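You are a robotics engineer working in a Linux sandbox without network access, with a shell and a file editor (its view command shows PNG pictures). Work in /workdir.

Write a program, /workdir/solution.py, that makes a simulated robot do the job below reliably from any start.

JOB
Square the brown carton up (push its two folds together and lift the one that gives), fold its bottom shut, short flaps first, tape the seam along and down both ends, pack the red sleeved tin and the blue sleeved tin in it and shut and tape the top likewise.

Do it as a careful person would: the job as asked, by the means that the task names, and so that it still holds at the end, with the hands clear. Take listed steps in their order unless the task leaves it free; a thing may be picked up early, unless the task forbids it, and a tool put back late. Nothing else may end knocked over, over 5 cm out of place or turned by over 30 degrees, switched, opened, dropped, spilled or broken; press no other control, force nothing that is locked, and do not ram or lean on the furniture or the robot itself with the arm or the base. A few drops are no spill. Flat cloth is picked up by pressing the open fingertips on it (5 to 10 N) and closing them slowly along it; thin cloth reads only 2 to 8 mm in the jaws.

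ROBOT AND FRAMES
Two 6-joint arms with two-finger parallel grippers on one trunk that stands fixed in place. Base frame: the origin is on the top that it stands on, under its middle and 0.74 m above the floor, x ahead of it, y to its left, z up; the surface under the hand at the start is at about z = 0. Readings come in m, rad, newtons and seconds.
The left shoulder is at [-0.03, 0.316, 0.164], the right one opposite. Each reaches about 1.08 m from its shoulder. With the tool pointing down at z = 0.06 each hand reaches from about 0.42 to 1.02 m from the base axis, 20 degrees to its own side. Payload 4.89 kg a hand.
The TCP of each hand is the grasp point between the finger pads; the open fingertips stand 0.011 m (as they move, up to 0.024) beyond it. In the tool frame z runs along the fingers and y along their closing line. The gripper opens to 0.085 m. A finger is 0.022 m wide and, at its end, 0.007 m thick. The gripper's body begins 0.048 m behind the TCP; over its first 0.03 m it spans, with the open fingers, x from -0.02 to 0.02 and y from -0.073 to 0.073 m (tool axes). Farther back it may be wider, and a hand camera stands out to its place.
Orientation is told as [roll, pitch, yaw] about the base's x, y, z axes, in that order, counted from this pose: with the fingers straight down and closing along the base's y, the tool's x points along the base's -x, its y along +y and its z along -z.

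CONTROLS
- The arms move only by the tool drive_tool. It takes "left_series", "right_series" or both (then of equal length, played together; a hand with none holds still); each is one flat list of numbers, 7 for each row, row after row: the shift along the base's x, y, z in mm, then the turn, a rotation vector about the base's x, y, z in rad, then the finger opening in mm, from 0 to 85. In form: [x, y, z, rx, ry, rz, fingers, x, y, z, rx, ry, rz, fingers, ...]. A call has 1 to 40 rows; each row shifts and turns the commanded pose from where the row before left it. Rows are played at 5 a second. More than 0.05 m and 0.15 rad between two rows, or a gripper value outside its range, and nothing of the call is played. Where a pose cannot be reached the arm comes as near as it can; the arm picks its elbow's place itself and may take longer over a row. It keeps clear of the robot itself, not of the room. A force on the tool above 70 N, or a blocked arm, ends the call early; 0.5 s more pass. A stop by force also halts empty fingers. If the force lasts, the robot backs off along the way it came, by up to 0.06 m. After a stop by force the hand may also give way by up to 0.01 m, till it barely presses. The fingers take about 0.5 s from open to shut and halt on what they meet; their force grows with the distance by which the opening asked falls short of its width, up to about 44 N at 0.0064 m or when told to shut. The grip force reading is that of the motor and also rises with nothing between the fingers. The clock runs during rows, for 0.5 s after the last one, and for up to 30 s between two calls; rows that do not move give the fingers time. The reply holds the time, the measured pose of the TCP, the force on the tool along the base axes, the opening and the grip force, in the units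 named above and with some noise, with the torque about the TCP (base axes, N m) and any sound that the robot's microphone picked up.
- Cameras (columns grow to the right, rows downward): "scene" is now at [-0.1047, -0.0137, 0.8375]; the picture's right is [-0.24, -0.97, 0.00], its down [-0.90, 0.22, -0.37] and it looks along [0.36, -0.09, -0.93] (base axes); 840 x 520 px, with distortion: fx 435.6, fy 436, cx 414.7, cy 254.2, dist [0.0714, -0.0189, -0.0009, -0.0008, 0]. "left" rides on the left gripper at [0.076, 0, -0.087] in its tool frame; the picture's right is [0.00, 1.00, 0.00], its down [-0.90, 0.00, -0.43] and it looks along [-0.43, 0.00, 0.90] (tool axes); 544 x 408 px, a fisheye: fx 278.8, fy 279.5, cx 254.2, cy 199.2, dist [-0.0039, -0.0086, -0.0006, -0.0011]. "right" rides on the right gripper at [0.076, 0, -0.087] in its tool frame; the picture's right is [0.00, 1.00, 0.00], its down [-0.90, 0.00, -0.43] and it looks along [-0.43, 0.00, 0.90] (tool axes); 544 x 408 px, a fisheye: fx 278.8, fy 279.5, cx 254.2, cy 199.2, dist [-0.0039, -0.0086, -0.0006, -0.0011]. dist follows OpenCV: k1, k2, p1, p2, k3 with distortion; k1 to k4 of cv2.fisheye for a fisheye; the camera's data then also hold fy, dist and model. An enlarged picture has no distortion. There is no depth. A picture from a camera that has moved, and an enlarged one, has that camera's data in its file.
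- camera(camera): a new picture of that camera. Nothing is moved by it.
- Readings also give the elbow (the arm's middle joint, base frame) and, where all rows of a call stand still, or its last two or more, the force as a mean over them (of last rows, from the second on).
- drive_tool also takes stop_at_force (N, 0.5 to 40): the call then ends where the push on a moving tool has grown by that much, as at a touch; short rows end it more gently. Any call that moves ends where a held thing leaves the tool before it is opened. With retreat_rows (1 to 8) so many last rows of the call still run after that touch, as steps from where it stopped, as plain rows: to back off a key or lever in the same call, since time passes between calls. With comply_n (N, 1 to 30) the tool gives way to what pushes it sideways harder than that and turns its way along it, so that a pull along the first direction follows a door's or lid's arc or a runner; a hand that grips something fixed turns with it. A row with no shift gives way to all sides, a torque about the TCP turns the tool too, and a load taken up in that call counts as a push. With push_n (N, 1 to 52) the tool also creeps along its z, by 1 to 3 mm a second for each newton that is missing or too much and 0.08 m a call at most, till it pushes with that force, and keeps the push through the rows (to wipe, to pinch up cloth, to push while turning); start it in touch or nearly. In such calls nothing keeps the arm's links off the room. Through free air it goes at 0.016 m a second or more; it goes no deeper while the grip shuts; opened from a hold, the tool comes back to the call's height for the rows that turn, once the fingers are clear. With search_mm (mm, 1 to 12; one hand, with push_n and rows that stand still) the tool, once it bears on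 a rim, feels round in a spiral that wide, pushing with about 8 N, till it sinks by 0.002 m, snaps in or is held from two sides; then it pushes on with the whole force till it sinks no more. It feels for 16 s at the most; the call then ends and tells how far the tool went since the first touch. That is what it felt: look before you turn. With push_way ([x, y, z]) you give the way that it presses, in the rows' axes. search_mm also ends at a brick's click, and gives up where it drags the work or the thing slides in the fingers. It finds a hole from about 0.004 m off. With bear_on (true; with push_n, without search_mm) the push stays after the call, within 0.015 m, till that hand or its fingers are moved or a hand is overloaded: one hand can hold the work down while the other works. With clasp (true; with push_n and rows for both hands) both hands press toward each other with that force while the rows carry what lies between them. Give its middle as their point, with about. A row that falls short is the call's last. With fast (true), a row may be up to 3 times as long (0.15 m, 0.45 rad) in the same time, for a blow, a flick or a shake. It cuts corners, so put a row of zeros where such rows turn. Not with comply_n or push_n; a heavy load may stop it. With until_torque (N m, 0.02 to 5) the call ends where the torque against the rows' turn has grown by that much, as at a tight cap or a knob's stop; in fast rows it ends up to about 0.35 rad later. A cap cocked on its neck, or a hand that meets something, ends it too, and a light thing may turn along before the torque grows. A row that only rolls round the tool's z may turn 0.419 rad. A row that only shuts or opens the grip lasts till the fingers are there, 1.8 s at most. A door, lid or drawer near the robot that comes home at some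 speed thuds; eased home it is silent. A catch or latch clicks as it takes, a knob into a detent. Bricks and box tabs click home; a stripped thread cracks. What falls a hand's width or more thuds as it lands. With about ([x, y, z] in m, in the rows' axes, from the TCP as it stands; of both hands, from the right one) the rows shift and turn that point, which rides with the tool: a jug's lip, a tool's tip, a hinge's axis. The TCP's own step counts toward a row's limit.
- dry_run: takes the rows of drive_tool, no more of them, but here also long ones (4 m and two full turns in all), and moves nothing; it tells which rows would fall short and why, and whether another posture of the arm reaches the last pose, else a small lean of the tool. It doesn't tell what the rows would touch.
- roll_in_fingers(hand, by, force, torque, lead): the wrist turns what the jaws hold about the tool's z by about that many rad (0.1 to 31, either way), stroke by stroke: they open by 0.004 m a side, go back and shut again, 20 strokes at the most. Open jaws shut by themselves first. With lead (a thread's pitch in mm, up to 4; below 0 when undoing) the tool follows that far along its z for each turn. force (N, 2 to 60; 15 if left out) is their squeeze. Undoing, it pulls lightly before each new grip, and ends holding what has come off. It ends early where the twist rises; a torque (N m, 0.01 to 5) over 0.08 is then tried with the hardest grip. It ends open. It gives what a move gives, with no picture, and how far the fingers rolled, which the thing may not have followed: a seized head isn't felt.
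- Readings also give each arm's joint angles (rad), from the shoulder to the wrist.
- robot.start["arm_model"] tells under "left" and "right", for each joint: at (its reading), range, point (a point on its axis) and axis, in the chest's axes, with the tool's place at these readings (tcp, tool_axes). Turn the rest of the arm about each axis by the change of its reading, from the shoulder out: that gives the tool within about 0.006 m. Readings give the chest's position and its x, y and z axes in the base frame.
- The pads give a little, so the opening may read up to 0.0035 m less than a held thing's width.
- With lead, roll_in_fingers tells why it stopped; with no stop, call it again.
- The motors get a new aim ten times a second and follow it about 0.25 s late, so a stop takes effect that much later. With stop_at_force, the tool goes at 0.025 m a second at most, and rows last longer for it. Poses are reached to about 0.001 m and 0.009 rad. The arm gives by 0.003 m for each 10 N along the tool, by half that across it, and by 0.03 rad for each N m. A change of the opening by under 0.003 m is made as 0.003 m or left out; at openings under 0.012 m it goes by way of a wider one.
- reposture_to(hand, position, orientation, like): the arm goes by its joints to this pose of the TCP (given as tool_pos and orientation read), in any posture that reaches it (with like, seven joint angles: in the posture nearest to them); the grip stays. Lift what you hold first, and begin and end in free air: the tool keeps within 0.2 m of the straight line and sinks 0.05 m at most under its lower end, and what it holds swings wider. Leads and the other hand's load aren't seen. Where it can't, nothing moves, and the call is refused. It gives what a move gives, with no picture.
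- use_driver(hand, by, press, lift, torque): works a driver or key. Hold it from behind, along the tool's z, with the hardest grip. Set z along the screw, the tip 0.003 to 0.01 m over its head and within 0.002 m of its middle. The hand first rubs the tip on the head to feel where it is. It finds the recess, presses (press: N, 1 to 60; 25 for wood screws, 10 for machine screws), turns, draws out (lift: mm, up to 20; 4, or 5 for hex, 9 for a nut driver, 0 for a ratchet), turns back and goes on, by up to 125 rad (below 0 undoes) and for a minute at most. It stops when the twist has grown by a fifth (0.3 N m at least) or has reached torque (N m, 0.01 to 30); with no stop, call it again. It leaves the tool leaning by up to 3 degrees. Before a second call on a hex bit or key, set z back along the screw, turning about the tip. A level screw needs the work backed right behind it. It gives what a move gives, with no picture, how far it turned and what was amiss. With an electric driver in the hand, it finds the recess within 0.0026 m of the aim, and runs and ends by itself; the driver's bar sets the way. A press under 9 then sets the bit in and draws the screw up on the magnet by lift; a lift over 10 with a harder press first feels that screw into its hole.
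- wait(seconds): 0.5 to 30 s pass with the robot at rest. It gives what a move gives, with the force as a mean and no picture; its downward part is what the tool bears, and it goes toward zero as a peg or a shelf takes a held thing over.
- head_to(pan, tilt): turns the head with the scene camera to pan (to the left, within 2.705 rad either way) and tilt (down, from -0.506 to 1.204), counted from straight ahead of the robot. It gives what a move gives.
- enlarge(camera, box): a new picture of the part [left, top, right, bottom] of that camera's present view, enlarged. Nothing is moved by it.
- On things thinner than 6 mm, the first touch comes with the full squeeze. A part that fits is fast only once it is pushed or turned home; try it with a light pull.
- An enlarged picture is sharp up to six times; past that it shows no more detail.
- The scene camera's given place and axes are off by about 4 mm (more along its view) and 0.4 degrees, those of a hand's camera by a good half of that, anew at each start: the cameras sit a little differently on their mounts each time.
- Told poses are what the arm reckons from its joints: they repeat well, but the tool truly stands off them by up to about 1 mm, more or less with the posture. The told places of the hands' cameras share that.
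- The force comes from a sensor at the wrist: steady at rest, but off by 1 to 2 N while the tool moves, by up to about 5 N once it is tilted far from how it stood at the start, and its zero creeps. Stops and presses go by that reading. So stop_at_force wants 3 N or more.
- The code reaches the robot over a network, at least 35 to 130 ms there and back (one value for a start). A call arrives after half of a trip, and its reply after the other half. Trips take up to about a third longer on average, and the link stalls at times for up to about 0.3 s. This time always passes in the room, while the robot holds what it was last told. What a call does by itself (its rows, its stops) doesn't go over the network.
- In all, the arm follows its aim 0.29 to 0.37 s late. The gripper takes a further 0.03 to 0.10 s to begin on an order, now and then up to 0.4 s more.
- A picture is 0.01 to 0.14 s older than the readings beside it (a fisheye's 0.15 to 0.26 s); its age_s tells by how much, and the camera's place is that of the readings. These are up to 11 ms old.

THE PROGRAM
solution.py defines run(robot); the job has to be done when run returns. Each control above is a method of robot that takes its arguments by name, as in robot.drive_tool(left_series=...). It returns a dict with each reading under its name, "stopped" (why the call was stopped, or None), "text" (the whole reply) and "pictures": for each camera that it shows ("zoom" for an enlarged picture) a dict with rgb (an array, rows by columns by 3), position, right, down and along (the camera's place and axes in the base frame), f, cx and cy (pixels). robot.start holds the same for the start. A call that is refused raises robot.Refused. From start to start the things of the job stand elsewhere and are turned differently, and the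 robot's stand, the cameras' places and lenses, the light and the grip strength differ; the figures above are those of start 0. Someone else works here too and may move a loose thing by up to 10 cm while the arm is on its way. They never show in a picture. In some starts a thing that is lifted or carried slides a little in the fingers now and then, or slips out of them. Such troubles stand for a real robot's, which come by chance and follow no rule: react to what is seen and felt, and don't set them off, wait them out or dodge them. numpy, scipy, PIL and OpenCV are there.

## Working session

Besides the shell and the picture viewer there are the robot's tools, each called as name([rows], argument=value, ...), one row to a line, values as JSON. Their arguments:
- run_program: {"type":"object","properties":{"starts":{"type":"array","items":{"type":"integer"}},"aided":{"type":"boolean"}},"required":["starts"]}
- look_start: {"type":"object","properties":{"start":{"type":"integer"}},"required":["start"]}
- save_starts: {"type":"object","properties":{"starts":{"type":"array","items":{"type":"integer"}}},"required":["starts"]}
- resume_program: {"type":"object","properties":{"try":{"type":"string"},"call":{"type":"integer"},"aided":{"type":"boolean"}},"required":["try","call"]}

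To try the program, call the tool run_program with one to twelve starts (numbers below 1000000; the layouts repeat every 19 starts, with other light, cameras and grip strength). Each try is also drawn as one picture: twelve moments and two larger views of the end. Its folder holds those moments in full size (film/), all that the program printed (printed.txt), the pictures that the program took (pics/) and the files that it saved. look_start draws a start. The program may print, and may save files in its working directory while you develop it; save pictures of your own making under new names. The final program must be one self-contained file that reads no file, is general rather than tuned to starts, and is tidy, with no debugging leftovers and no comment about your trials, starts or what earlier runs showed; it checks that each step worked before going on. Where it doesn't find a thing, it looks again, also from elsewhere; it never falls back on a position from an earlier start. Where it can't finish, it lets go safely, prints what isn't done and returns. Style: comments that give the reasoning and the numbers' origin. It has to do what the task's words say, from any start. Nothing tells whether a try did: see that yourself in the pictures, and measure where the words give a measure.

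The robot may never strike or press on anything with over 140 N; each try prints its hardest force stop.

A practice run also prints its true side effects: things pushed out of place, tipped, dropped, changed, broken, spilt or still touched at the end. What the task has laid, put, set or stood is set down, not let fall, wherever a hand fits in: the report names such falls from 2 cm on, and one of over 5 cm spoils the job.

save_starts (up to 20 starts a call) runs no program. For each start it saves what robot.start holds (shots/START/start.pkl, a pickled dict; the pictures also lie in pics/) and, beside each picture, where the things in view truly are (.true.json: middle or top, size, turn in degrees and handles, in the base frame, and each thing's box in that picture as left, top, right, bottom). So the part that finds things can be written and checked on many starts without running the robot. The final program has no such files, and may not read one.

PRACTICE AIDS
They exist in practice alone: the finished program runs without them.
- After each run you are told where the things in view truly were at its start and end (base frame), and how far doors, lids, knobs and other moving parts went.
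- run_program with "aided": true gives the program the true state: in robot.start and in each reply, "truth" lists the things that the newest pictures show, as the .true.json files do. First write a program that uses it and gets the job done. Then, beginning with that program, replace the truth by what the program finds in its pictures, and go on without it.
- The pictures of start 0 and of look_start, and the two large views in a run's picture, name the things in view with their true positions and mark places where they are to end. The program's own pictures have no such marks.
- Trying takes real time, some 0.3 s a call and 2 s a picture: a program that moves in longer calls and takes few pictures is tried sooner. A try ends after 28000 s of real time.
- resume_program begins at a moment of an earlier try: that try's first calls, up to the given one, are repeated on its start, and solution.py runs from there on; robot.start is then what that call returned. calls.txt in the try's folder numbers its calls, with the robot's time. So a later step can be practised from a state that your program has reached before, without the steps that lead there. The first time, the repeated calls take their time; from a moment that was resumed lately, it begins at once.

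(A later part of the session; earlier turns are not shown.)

run_program(starts=[21,40], aided=true)

```text
start 21: the program ran to its end; ended at 1273 s after 414 calls; force stops 0; side effects: none; picture: runs/083_start21/film.png
truly, at the start (base frame, m): red sleeved tin middle [0.213, -0.409, 0.021], turned -15.0 degrees; brown carton inside top [0.135, -0.673, 0.079], turned -44.0 degrees; blue sleeved tin middle [0.483, -0.457, 0.021], turned -83.0 degrees; leaflet middle [0.597, 0.05, 0.133], turned -90.0 degrees; flat strap middle [0.466, 0.05, 0.015], turned -90.0 degrees; brown carton back bottom flap middle [0.212, -0.809, 0.011], turned to 0.0 degrees (shut 90.0, open 0.0); flat strap middle [0.418, 0.05, 0.015], turned -90.0 degrees; brown carton front bottom flap middle [0.104, -0.704, 0.002], turned to 0.0 degrees (shut 90.0, open 0.0); brown carton left bottom flap middle [0.089, -0.684, 0.008], turned to 0.0 degrees (shut 90.0, open 0.0); brown carton back wall middle [0.274, -0.745, 0.011], turned to 178.0 degrees (shut 90.0, open 0.0); brown carton left wall middle [0.148, -0.623, 0.008], turned to 2.0 degrees (shut 90.0, open 0.0); red tape gun middle [0.268, -0.961, 0.029], turned 17.0 degrees; end handle middle [0.425, -0.218, 0.009], turned -90.0 degrees; tack pin middle [0.324, -0.205, 0.025], turned -90.0 degrees; brown carton back top flap middle [0.336, -0.682, 0.011], turned to 0.0 degrees (shut 90.0, open 0.0); brown carton front top flap middle [0.228, -0.577, 0.002], turned to 0.0 degrees (shut 90.0, open 0.0)
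truly, at the end (base frame, m): brown carton middle [0.3, -0.447, 0.127], turned -115.0 degrees; red sleeved tin middle [0.039, -0.202, 0.021], turned 0.0 degrees; brown carton inside top [0.37, -0.479, 0.171], turned -115.0 degrees; blue sleeved tin middle [0.147, -0.13, 0.021], turned -90.0 degrees; brown carton front bottom flap middle [0.295, -0.445, 0.215], turned to -8.8 degrees (shut 90.0, open 0.0)
truly, parts that move: brown carton back bottom flap turns from 90 (shut) to 0 (open) degrees: 0 at the start, -27.1 to 0 on the way, -12.2 at the end; brown carton front bottom flap turns from 90 (shut) to 0 (open) degrees: 0 at the start, -19.8 to 1 on the way, -8.8 at the end; brown carton left bottom flap turns from 90 (shut) to 0 (open) degrees: 0 at the start, -1.5 to 118.4 on the way, 66.5 at the end; brown carton back wall turns from 90 (shut) to 0 (open) degrees: 178 at the start, 45 to 178 on the way, 96 at the end; brown carton left wall turns from 90 (shut) to 0 (open) degrees: 2 at the start, 2 to 135 on the way, 84 at the end; brown carton back top flap turns from 90 (shut) to 0 (open) degrees: 0 at the start, 0 to 1.9 on the way, 1 at the end; brown carton front top flap turns from 90 (shut) to 0 (open) degrees: 0 at the start, -0.4 to 1.5 on the way, 0.2 at the end; brown carton left top flap turns from 90 (shut) to 0 (open) degrees: 0 at the start, 0 to 1.3 on the way, 1.1 at the end
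lies on the row's line, as far along as the tool got).
Letting go and looking again: a move was stopped (stopped in row 8 (left hand): the force on the tool changed by as much as was asked; the commanded pose now lies on the row's line, as far along as the tool got).
Letting go and looking again: the carton is not where it was.
Letting go and looking again: a move was stopped (stopped in row 8 (left hand): the force on the tool changed by as much as was asked; the commanded pose now lies on the row's line, as far along as the tool got).
Letting go and looking again: a move was stopped (stopped in row 5 (left hand): the force on the tool changed by as much as was asked; the commanded pose now lies on the row's line, as far along as the tool got).
Letting go and looking again: a move was stopped (stopped in row 14 (right hand): the force on the tool changed by as much as was asked; the commanded pose now lies on the row's line, as far along as the tool got).
Letting go and looking again: the fingers missed the flap.
Letting go and looking again: the fingers missed the flap.
Letting go and looking again: a move was stopped (stopped in row 9 (right hand): the force on the tool changed by as much as was asked; the commanded pose now lies on the row's line, as far along as the tool got).
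Letting go and looking again: a move was stopped (stopped in row 9 (right hand): the force on the tool changed by as much as was asked; the commanded pose now lies on the row's line, as far along as the tool got).
Letting go and looking again: a move was stopped (stopped in row 9 (right hand): the force on the tool changed by as much as was asked; the commanded pose now lies on the row's line, as far along as the tool got).
Letting go and looking again: a move was stopped (stopped in row 9 (right hand): the force on the tool changed by as much as was asked; the commanded pose now lies on the row's line, as far along as the tool got).
Letting go and looking again: a move was stopped (stopped in row 9 (right hand): the force on the tool changed by as much as was asked; the commanded pose now lies on the row's line, as far along as the tool got).
Letting go and looking again: a move was stopped (stopped in row 9 (right hand): the force on the tool changed by as much as was asked; the commanded pose now lies on the row's line, as far along as the tool got).
GAVE UP in 5 fold the bottom's long flaps : it did not work in 6 tries [('accomplish', 2494)]
steps 3@93 4@131 5@273 real 1263

start 40: the program ran to its end; ended at 914 s after 295 calls; force stops 0; side effects: none; picture: runs/083_start40/film.png
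truly, at the start (base frame, m): red sleeved tin middle [0.213, -0.409, 0.021], turned -15.0 degrees; brown carton inside top [0.135, -0.673, 0.079], turned -44.0 degrees; blue sleeved tin middle [0.483, -0.457, 0.021], turned -83.0 degrees; leaflet middle [0.597, 0.05, 0.133], turned -90.0 degrees; flat strap middle [0.466, 0.05, 0.015], turned -90.0 degrees; flat strap middle [0.418, 0.05, 0.015], turned -90.0 degrees; tack pin middle [0.324, -0.205, 0.025], turned -90.0 degrees; end handle middle [0.425, -0.218, 0.009], turned -90.0 degrees; tack pin middle [0.324, -0.25, 0.025], turned -90.0 degrees; tack pin middle [0.281, -0.205, 0.025], turned -90.0 degrees; red tape gun middle [0.268, -0.961, 0.029], turned 17.0 degrees; end handle middle [0.425, -0.293, 0.009], turned -90.0 degrees; tack pin middle [0.281, -0.25, 0.025], turned -90.0 degrees; round pie tin middle [0.62, -0.27, 0.023], turned -90.0 degrees; tack pin middle [0.238, -0.205, 0.025], turned -90.0 degrees; brown carton back bottom flap middle [0.212, -0.809, 0.011], turned to 0.0 degrees (shut 90.0, open 0.0)
truly, at the end (base frame, m): brown carton middle [0.33, -0.434, 0.127], turned -137.0 degrees; red sleeved tin middle [0.041, -0.13, 0.021], turned -45.0 degrees; brown carton inside top [0.382, -0.49, 0.171], turned -137.0 degrees; blue sleeved tin middle [0.147, -0.132, 0.021], turned 137.0 degrees; brown carton front bottom flap middle [0.35, -0.456, 0.201], turned to 50.7 degrees (shut 90.0, open 0.0)
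truly, parts that move: brown carton back bottom flap turns from 90 (shut) to 0 (open) degrees: 0 at the start, -1.5 to 90.3 on the way, 52.4 at the end; brown carton back wall turns from 90 (shut) to 0 (open) degrees: 178 at the start, 45.4 to 178 on the way, 90.6 at the end; brown carton back top flap turns from 90 (shut) to 0 (open) degrees: 0 at the start, 0 to 2.1 on the way, 1.2 at the end; brown carton front top flap turns from 90 (shut) to 0 (open) degrees: 0 at the start, 0 to 1.7 on the way, 1.5 at the end; brown carton left top flap turns from 90 (shut) to 0 (open) degrees: 0 at the start, 0 to 0.1 on the way, 0.1 at the end; brown carton right top flap turns from 90 (shut) to 0 (open) degrees: -0 at the start, -0 to -0 on the way, -0 at the end; brown carton left wall turns from 90 (shut) to 0 (open) degrees: 2 at the start, 2 to 134.6 on the way, 89.4 at the end; brown carton front bottom flap turns from 90 (shut) to 0 (open) degrees: 0 at the start, -2.3 to 90.3 on the way, 50.7 at the end
Letting go and looking again: the gun does not show in the fingers.
Letting go and looking again: the gun does not show in the fingers.
Letting go and looking again: the gun is not where it was.
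Letting go and looking again: the gun does not show in the fingers.
Letting go and looking again: the gun does not show in the fingers.
Letting go and looking again: the gun does not show in the fingers.
GAVE UP in 6 tape the bottom : it did not work in 6 tries [('accomplish', 2494)]
steps 4@101 5@128 6@160 real 924
```

```bash
cd /workdir; for s in 21 40; do echo == $s; grep -E '^(STEP|  )' runs/083_start$s/log.txt | grep -vE '  find (gun|red|blue|carton)|rooms|again gun|find_box' | sed -E 's/"a move was stopped \(stopped in (row [0-9]+ \([a-z]+) hand[^"]*"/\1/; s/ (bb|fb|bt|ft|lt|rt)=-?[01]\b//g' | cut -c1-170 | head -75; done
```

```text
== 21
STEP 0 survey real 0
STEP 1 plan real 20
  !!TROUBLE ('no room to tape the box',) choose_sites:2138 folding_site:1596 best:1516
  sites W (370 -480 65.0) T (386 -420 5.0) 1 S (361 -488 -100.0) (328 -627 -105.0)
STEP 2 square the carton real 46
  !!TROUBLE ('the right arm fell short',) park_tins:2072 move_tin:2085 put:2063 leave:2056 drive:557
  again carton (170 -639 -45.8) 0.36 was (165 -639 -44.3) true (166 -641 -44.0)
  carton (166 -638 -44.3) true (166 -641 -44.0)
  carton (166 -638 -44.3) true (166 -641 -44.0)
  again red tin (41 -202 92.8) 0.48 was (40 -202 90.0) true (39 -202 90.0)
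  again carton (167 -638 -44.1) 0.41 was (166 -638 -44.3) true (166 -641 -44.0)
  again carton (339 -492 -89.4) 0.56 was (361 -488 -100.0) true (339 -494 -89.0)
  carton (334 -492 -88.9) true (339 -494 -89.0)
  again red tin (41 -202 93.1) 0.47 was (41 -202 92.8) true (39 -202 90.0)
  again carton (334 -492 -89.3) 0.33 was (334 -492 -88.9) true (339 -494 -89.0)
  carton (361 -490 -97.8) true (366 -493 -98.0)
  again red tin (41 -202 92.8) 0.47 was (41 -202 93.1) true (39 -202 90.0)
  again carton (372 -493 -100.8) 0.40 was (361 -490 -97.8) true (366 -493 -98.0)
  again red tin (41 -202 92.6) 0.48 was (41 -202 92.8) true (39 -202 90.0)
  BOX (356 -566 -99.0) up0 [0, 0, 0, 0] a91 err(-2 1 -0.0) 
STEP 3 stand it bottom up real 342
  again red tin (41 -202 92.9) 0.48 was (41 -202 92.6) true (39 -202 90.0)
  BOX (327 -550 -97.7) up0 [0, 0, 0, 0] a90 err(-1 -1 0.3) 
  again red tin (41 -202 92.7) 0.48 was (41 -202 92.9) true (39 -202 90.0)
  BOX (328 -624 -104.9) up0 [0, 0, 0, 0] a90 err(-1 -0 0.1) 
  again red tin (40 -201 90.1) 0.48 was (41 -202 92.7) true (39 -202 90.0)
  BOX (348 -559 -107.0) up-1 [0, 0, 0, 0] a90 err(-1 -13 -3.0) lb=1
STEP 4 fold the bottom's short flaps real 469
  again red tin (40 -201 90.5) 0.48 was (40 -201 90.1) true (39 -202 90.0)
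  BOX (374 -483 -115.5) up-1 [0, 3, -3, 3] a90 err(4 -10 -3.5) lb=1
  !!TROUBLE (row 8 (left,) spread_long_flaps:2308 play:644 drive:563
  again red tin (40 -201 90.3) 0.48 was (40 -201 90.5) true (39 -202 90.0)
  BOX (377 -483 -116.4) up-1 [0, 0, -3, 3] a90 err(7 -12 -4.4) lb=-1
  !!TROUBLE (row 8 (left,) spread_long_flaps:2308 play:644 drive:563
  again red tin (40 -200 89.9) 0.48 was (40 -201 90.3) true (39 -202 90.0)
  BOX (376 -480 -117.3) up-1 [0, 0, -6, 3] a90 err(5 -11 -4.3) lb=-1
  again red tin (40 -201 90.9) 0.48 was (40 -200 89.9) true (39 -202 90.0)
  BOX (409 -491 -123.5) up-1 [0, 0, -9, -9] a90 err(24 -42 -23.5) fb=-4 lb=-2
  !!TROUBLE ('the carton is not where it was',) steer:2195 draw_by_flap:2201 check_in_place:2005 check:1306
  again red tin (40 -201 90.3) 0.48 was (40 -201 90.9) true (39 -202 90.0)
  BOX (406 -488 -123.2) up-1 [0, 0, -9, -9] a90 err(21 -39 -23.2) fb=-4 lb=-2
  !!TROUBLE (row 8 (left,) steer:2195 draw_by_flap:2202 pinch:2210 play:644 drive:563
  again red tin (40 -201 90.2) 0.48 was (40 -201 90.3) true (39 -202 90.0)
  BOX (391 -468 -116.0) up-1 [-3, 0, -3, -6] a90 err(18 -25 -18.0) fb=-3 lb=-1
  !!TROUBLE (row 5 (left,) steer:2195 draw_by_flap:2202 pinch:2210 play:644 drive:563
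  again red tin (40 -201 90.4) 0.48 was (40 -201 90.2) true (39 -202 90.0)
  BOX (386 -474 -121.6) up-1 [0, 0, 0, -3] a90 err(15 -29 -23.6) fb=-3 lb=-1
  !!TROUBLE (row 14 (right,) fold_short_flaps:2322 play:644 drive:563
  again red tin (40 -201 90.3) 0.48 was (40 -201 90.4) true (39 -202 90.0)
  BOX (406 -492 -122.2) up-1 [0, 0, -3, 0] a90 err(33 -53 -21.2) fb=-8 lb=22
  !!TROUBLE ('the fingers missed the flap',) steer:2195 draw_by_flap:2202 pinch:2214
  again red tin (40 -201 90.3) 0.48 was (40 -201 90.3) true (39 -202 90.0)
  BOX (409 -495 -122.0) up-1 [0, 0, -6, 0] a90 err(36 -56 -21.0) fb=-8 lb=22
  !!TROUBLE ('the fingers missed the flap',) steer:2195 draw_by_flap:2202 pinch:2214
  again red tin (40 -201 90.3) 0.48 was (40 -201 90.3) true (39 -202 90.0)
  BOX (371 -438 -101.2) up-1 [0, -6, -3, -6] a90 err(-2 1 -0.2) fb=-8 lb=22
  again red tin (41 -202 92.5) 0.48 was (40 -201 90.3) true (39 -202 90.0)
  BOX (400 -453 -94.7) up-1 [0, -12, -12, -3] a90 err(9 -13 -0.7) fb=-8 lb=22
  again red tin (40 -201 90.5) 0.48 was (41 -202 92.5) true (39 -202 90.0)
  BOX (397 -462 -94.7) up-1 [3, 75, -12, -6] a90 err(7 -9 0.3) fb=-8
  again red tin (41 -202 92.8) 0.48 was (40 -201 90.5) true (39 -202 90.0)
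  BOX (401 -461 -87.9) up-1 [66, 75, -12, -6] a90 err(6 -9 -0.9) fb=-9
STEP 5 fold the bottom's long flaps real 928
  again red tin (41 -202 92.6) 0.48 was (41 -202 92.8) true (39 -202 90.0)
  BOX (376 -483 -120.6) up-1 [66, 75, -9, -6] a90 err(2 -11 -5.6) fb=-8
  !!TROUBLE (row 9 (right,) fold_long_flaps:2339 lower:584 drive:563
  again red tin (41 -202 92.8) 0.48 was (41 -202 92.6) true (39 -202 90.0)
  BOX (374 -490 -124.6) up-1 [63, 72, -9, -9] a90 err(-1 -6 -3.6) fb=-8
  !!TROUBLE (row 9 (right,) fold_long_flaps:2339 lower:584 drive:563
  again red tin (41 -202 92.6) 0.48 was (41 -202 92.8) true (39 -202 90.0)
  BOX (371 -495 -128.8) up-1 [63, 72, -9, -12] a90 err(-1 -6 -3.8) fb=-8
  again red tin (41 -202 92.4) 0.48 was (41 -202 92.6) true (39 -202 90.0)
  BOX (372 -490 -120.4) up-1 [63, 75, -9, -9] a90 err(2 -10 -5.4) fb=-9
  !!TROUBLE (row 9 (right,) fold_long_flaps:2339 lower:584 drive:563
  again red tin (40 -201 90.2) 0.48 was (41 -202 92.4) true (39 -202 90.0)
== 40
STEP 0 survey real 0
STEP 1 plan real 21
  !!TROUBLE ('no room to tape the box',) choose_sites:2138 folding_site:1596 best:1516
  sites W (370 -480 65.0) T (386 -420 5.0) 1 S (369 -480 -100.0) (335 -619 -105.0)
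STEP 2 square the carton real 55
  again blue tin (482 -457 -173.2) 0.53 was (487 -463 -174.2) true (483 -457 7.0)
  again red tin (211 -410 74.5) 0.48 was (215 -413 74.9) true (213 -409 75.0)
  carton (167 -646 -44.2) true (166 -641 -44.0)
  again carton (168 -645 -44.2) 0.41 was (167 -646 -44.2) true (166 -641 -44.0)
  again carton (382 -486 -101.9) 0.59 was (369 -480 -100.0) true (378 -483 -102.0)
  carton (382 -487 -102.1) true (378 -483 -102.0)
  again carton (378 -474 -102.8) 0.37 was (382 -487 -102.1) true (378 -483 -102.0)
  carton (369 -480 -99.9) true (366 -477 -100.0)
  again carton (381 -488 -104.5) 0.39 was (369 -480 -99.9) true (366 -477 -100.0)
  BOX (357 -554 -101.3) up0 [0, 0, 0, 0] a89 err(0 -2 -0.3) 
STEP 3 stand it bottom up real 327
  BOX (335 -620 -104.6) up0 [0, 0, 0, 0] a89 err(0 -4 0.4) 
  BOX (356 -558 -106.5) up-1 [0, 0, -3, 0] a89 err(3 -16 -2.5) lb=0
STEP 4 fold the bottom's short flaps real 399
  BOX (371 -482 -116.1) up-1 [0, 0, -3, 0] a89 err(5 -13 -4.1) lb=0
  BOX (373 -484 -116.2) up-1 [66, 66, -3, 0] a89 err(5 -10 0.8) fb=-2
STEP 5 fold the bottom's long flaps real 484
  BOX (377 -481 -116.7) up-1 [66, 66, 51, 51] a89 err(2 -4 0.3) fb=51
STEP 6 tape the bottom real 566
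  BOX (385 -495 -136.1) up-1 [66, 66, 51, 51] a89 err(3 -5 0.9) fb=51
  BOX (385 -495 -136.1) up-1 [66, 66, 51, 51] a89 err(3 -5 0.9) fb=51
  !!TROUBLE ('the gun does not show in the fingers',) tape:2393 grip_on_gun:1320
  BOX (385 -495 -136.2) up-1 [66, 66, 51, 51] a89 err(3 -5 0.8) fb=51
  !!TROUBLE ('the gun does not show in the fingers',) tape:2393 grip_on_gun:1320
  BOX (385 -495 -136.1) up-1 [66, 66, 51, 51] a89 err(3 -5 0.9) fb=51
  !!TROUBLE ('the gun is not where it was',) tape:2363 pick:2030 loose_thing:1311 check:1306
  BOX (385 -496 -136.1) up-1 [66, 66, 51, 51] a89 err(3 -6 0.9) fb=51
  !!TROUBLE ('the gun does not show in the fingers',) tape:2393 grip_on_gun:1320
  BOX (385 -495 -136.1) up-1 [66, 66, 51, 51] a89 err(3 -5 0.9) fb=51
  !!TROUBLE ('the gun does not show in the fingers',) tape:2393 grip_on_gun:1320
  BOX (385 -496 -136.2) up-1 [66, 66, 51, 51] a89 err(3 -6 0.8) fb=51
  !!TROUBLE ('the gun does not show in the fingers',) tape:2393 grip_on_gun:1320
  BOX (385 -496 -136.2) up-1 [66, 66, 51, 51] a89 err(3 -6 0.8) fb=51
  !!TROUBLE ('it did not work in 6 tries',) 
```

```bash
cd /workdir; grep -n "def _boxtrue\|err(" dev/spy.py | head; sed -n 40,75p dev/spy.py | cut -c1-260; grep -n "BOX" runs/083_start21/log.txt | sed -n 4,9p; grep -n "STEP 4" -A32 runs/083_start21/log.txt | cut -c1-200 | grep -E "spread|enlarge|clasp"
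```

```text
61:    return '(%.0f %.0f %.1f) up%d %s a%.0f'%(f[0,3]*1000,f[1,3]*1000,heading(f[:3,ax]),b.upper_end,[round(x) for x in b.folded],b.angle)+('' if tr is None else ' err(%.0f %.0f %.1f)'%(*(f[:2,3]-tr[0])*1000,wrapped(heading(f[:3,ax])-tr[1],90)))
    t=spy.new.get(n); return '-' if t is None else _mm(on_table(*t['centre'][:2],t['yaw']+d))
def _wrap(cls,name,show):
    g=getattr(cls,name)
    def w(*a,**k):
        r=g(*a,**k); show(r,*a); return r
    setattr(cls,name,w)
_find=find
def find(picture,name,near=None):
    r=_find(picture,name,near); log('  find',name,'-' if r[0] is None else _mm(r[0]),'%.2f'%r[1],'true',_true(SPY,name)); return r
def _bx(b): return [b.frame.tolist(),[int(x) for x in b.shut],[float(x) for x in b.folded],float(b.angle)]
def _ub(v): return Box(np.array(v[0]),tuple(v[1]),tuple(v[2]),v[3])
_wrap(Eyes,'flat_carton',lambda r,s,p: log('  carton',_mm(r),'true',_true(SPY,'carton')))
_fa=find_again
def find_again(picture,name,places):
    r=_fa(picture,name,places)
    if r[1]<0.5 or not is_near(r[0],places[name],0.005,3): log('  again',name,_mm(r[0]),'%.2f'%r[1],'was',_mm(places[name]),'true',_true(SPY,name))
    return r
def _showbox(b):
    T=SPY.new; f=b.frame; t=T.get('brown carton'); i=T.get('brown carton inside'); tr=None; ax=0 if abs(f[2,0])<0.5 else 1
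    if i is not None and abs(f[2,2])>0.9: tr=np.array(i['top'][:2]),i['yaw']
    elif t is not None: tr=(np.array(t['centre'])-turn(Z,wrapped(t['yaw']-heading(f[:3,ax]),90))@f[:3,:3]@[0,0.077,0])[:2],t['yaw']
    return '(%.0f %.0f %.1f) up%d %s a%.0f'%(f[0,3]*1000,f[1,3]*1000,heading(f[:3,ax]),b.upper_end,[round(x) for x in b.folded],b.angle)+('' if tr is None else ' err(%.0f %.0f %.1f)'%(*(f[:2,3]-tr[0])*1000,wrapped(heading(f[:3,ax])-tr[1],90)))
def _flaps(): return ' '.join('%s=%.0f'%(''.join(w[0] for w in k.split()[2:4]),t['now']) for k,t in sorted(SPY.new.items()) if 'now' in t and 'carton' in k)
_fb=find_box
def find_box(picture,shapes,*c):
    r=_fb(picture,shapes,*c); log('  find_box',_showbox(r[0]),'%.2f'%r[1]); return r
_wrap(Eyes,'box',lambda r,*a: log('  BOX',_showbox(r[0]),_flaps()))
_wrap(Eyes,'tins_in',lambda r,*a: log('  TINS IN',r,[(k[:4],t['centre'],t['yaw']) for k,t in SPY.new.items() if 'sleeved' in k]))
_wrap(Eyes,'grip_on_gun',lambda r,s,a,g: log('  GUN IN HAND roller off',(apply(g@inverse(r),ROLLER)-ROLLER)*1000,'pitch %.1f'%np.degrees(twist(r,g)[1])))
_st=shows_tape
def shows_tape(p,b,*e):
    r=_st(p,b,*e); log('  TAPE',e,r); return r
_w=Cell.press
def _press(s,arm,direction,*a):
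    _w(s,arm,direction,*a); j=SPY.job
    if len(arm.load): g=j.plan.taping_frame(j.box); log('      roller',np.round(apply(inverse(g)@arm.tool@inverse(j.held[arm.side][1]),ROLLER)*1000,1),'F',np.round(g[:3,:3].T@(arm.force-a[-1]),1))
194:  BOX (348 -559 -107.0) up-1 [0, 0, 0, 0] a90 err(-1 -13 -3.0) fb=1 lb=1
214:  BOX (374 -483 -115.5) up-1 [0, 3, -3, 3] a90 err(4 -10 -3.5) fb=1 lb=1
234:  BOX (377 -483 -116.4) up-1 [0, 0, -3, 3] a90 err(7 -12 -4.4) fb=1 lb=-1
254:  BOX (376 -480 -117.3) up-1 [0, 0, -6, 3] a90 err(5 -11 -4.3) fb=1 lb=-1
269:  BOX (409 -491 -123.5) up-1 [0, 0, -9, -9] a90 err(24 -42 -23.5) fb=-4 lb=-2
286:  BOX (406 -488 -123.2) up-1 [0, 0, -9, -9] a90 err(21 -39 -23.2) fb=-4 lb=-2
201-135 steer:2195/clasp:2266 t=440 |l p[389,-424,163] F[-0.9,-0.7,1.9] M[0.2,-0.16,0.1] w59.9 |r p[306,-694,166] F[0.7,0.0,1.5] M[-0.1,0.1,0.04] w0.0
202-136 steer:2195/clasp:2271 t=442 |l p[384,-442,162] F[0.2,3.4,2.3] M[0.19,-0.02,-0.04] w59.9 |r p[311,-676,167] F[0.5,-4.1,0.8] M[-0.09,0.17,0.06] w0.0
203-137 steer:2195/clasp:2282 t=444 |l p[384,-442,162] F[1.0,2.7,1.6] M[0.21,-0.08,0.03] w59.9
204-138 steer:2195/clasp:2286 t=447 |l p[422,-369,174] F[0.9,2.2,1.1] M[0.23,-0.1,-0.03] w59.9 |r p[318,-591,178] F[0.1,-3.5,0.7] M[-0.1,0.2,0.07] w0.0
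205-139 steer:2195/clasp:2286 t=450 |l p[430,-353,162] F[-0.9,-0.8,1.6] M[0.18,-0.17,0.06] w59.9 |r p[309,-609,166] F[1.0,-0.4,1.0] M[-0.01,0.16,0.06] w0.0
206-140 steer:2195/clasp:2286 t=451 |l p[438,-335,182] F[-0.7,-1.2,1.1] M[0.23,-0.14,0.05] w59.9 |r p[301,-627,186] F[1.1,0.0,0.6] M[-0.04,0.16,0.06] w0.0
213-144 box:1332/close_up:1247 t=461 enlarge scene
220-148 spread_long_flaps:2308 t=484 |l p[339,-445,253] F[-0.6,-0.8,2.7] M[0.33,-0.08,0.18] w0.0 |r p[418,-503,259] F[-1.0,1.0,-0.1] M[-0.13,-0.17,0.0] w0.0 STOP stopped in row 8 (left hand): the forc
```

```bash
cd /workdir; ls; wc -l src/*
```

```text
__pycache__
dev
pics
runs
shots
solution.py
src
start0
v
   256 src/a_geo.py
   398 src/b_arm.py
   141 src/c_things.py
   550 src/d_see.py
  1178 src/e_job.py
  2523 total
```

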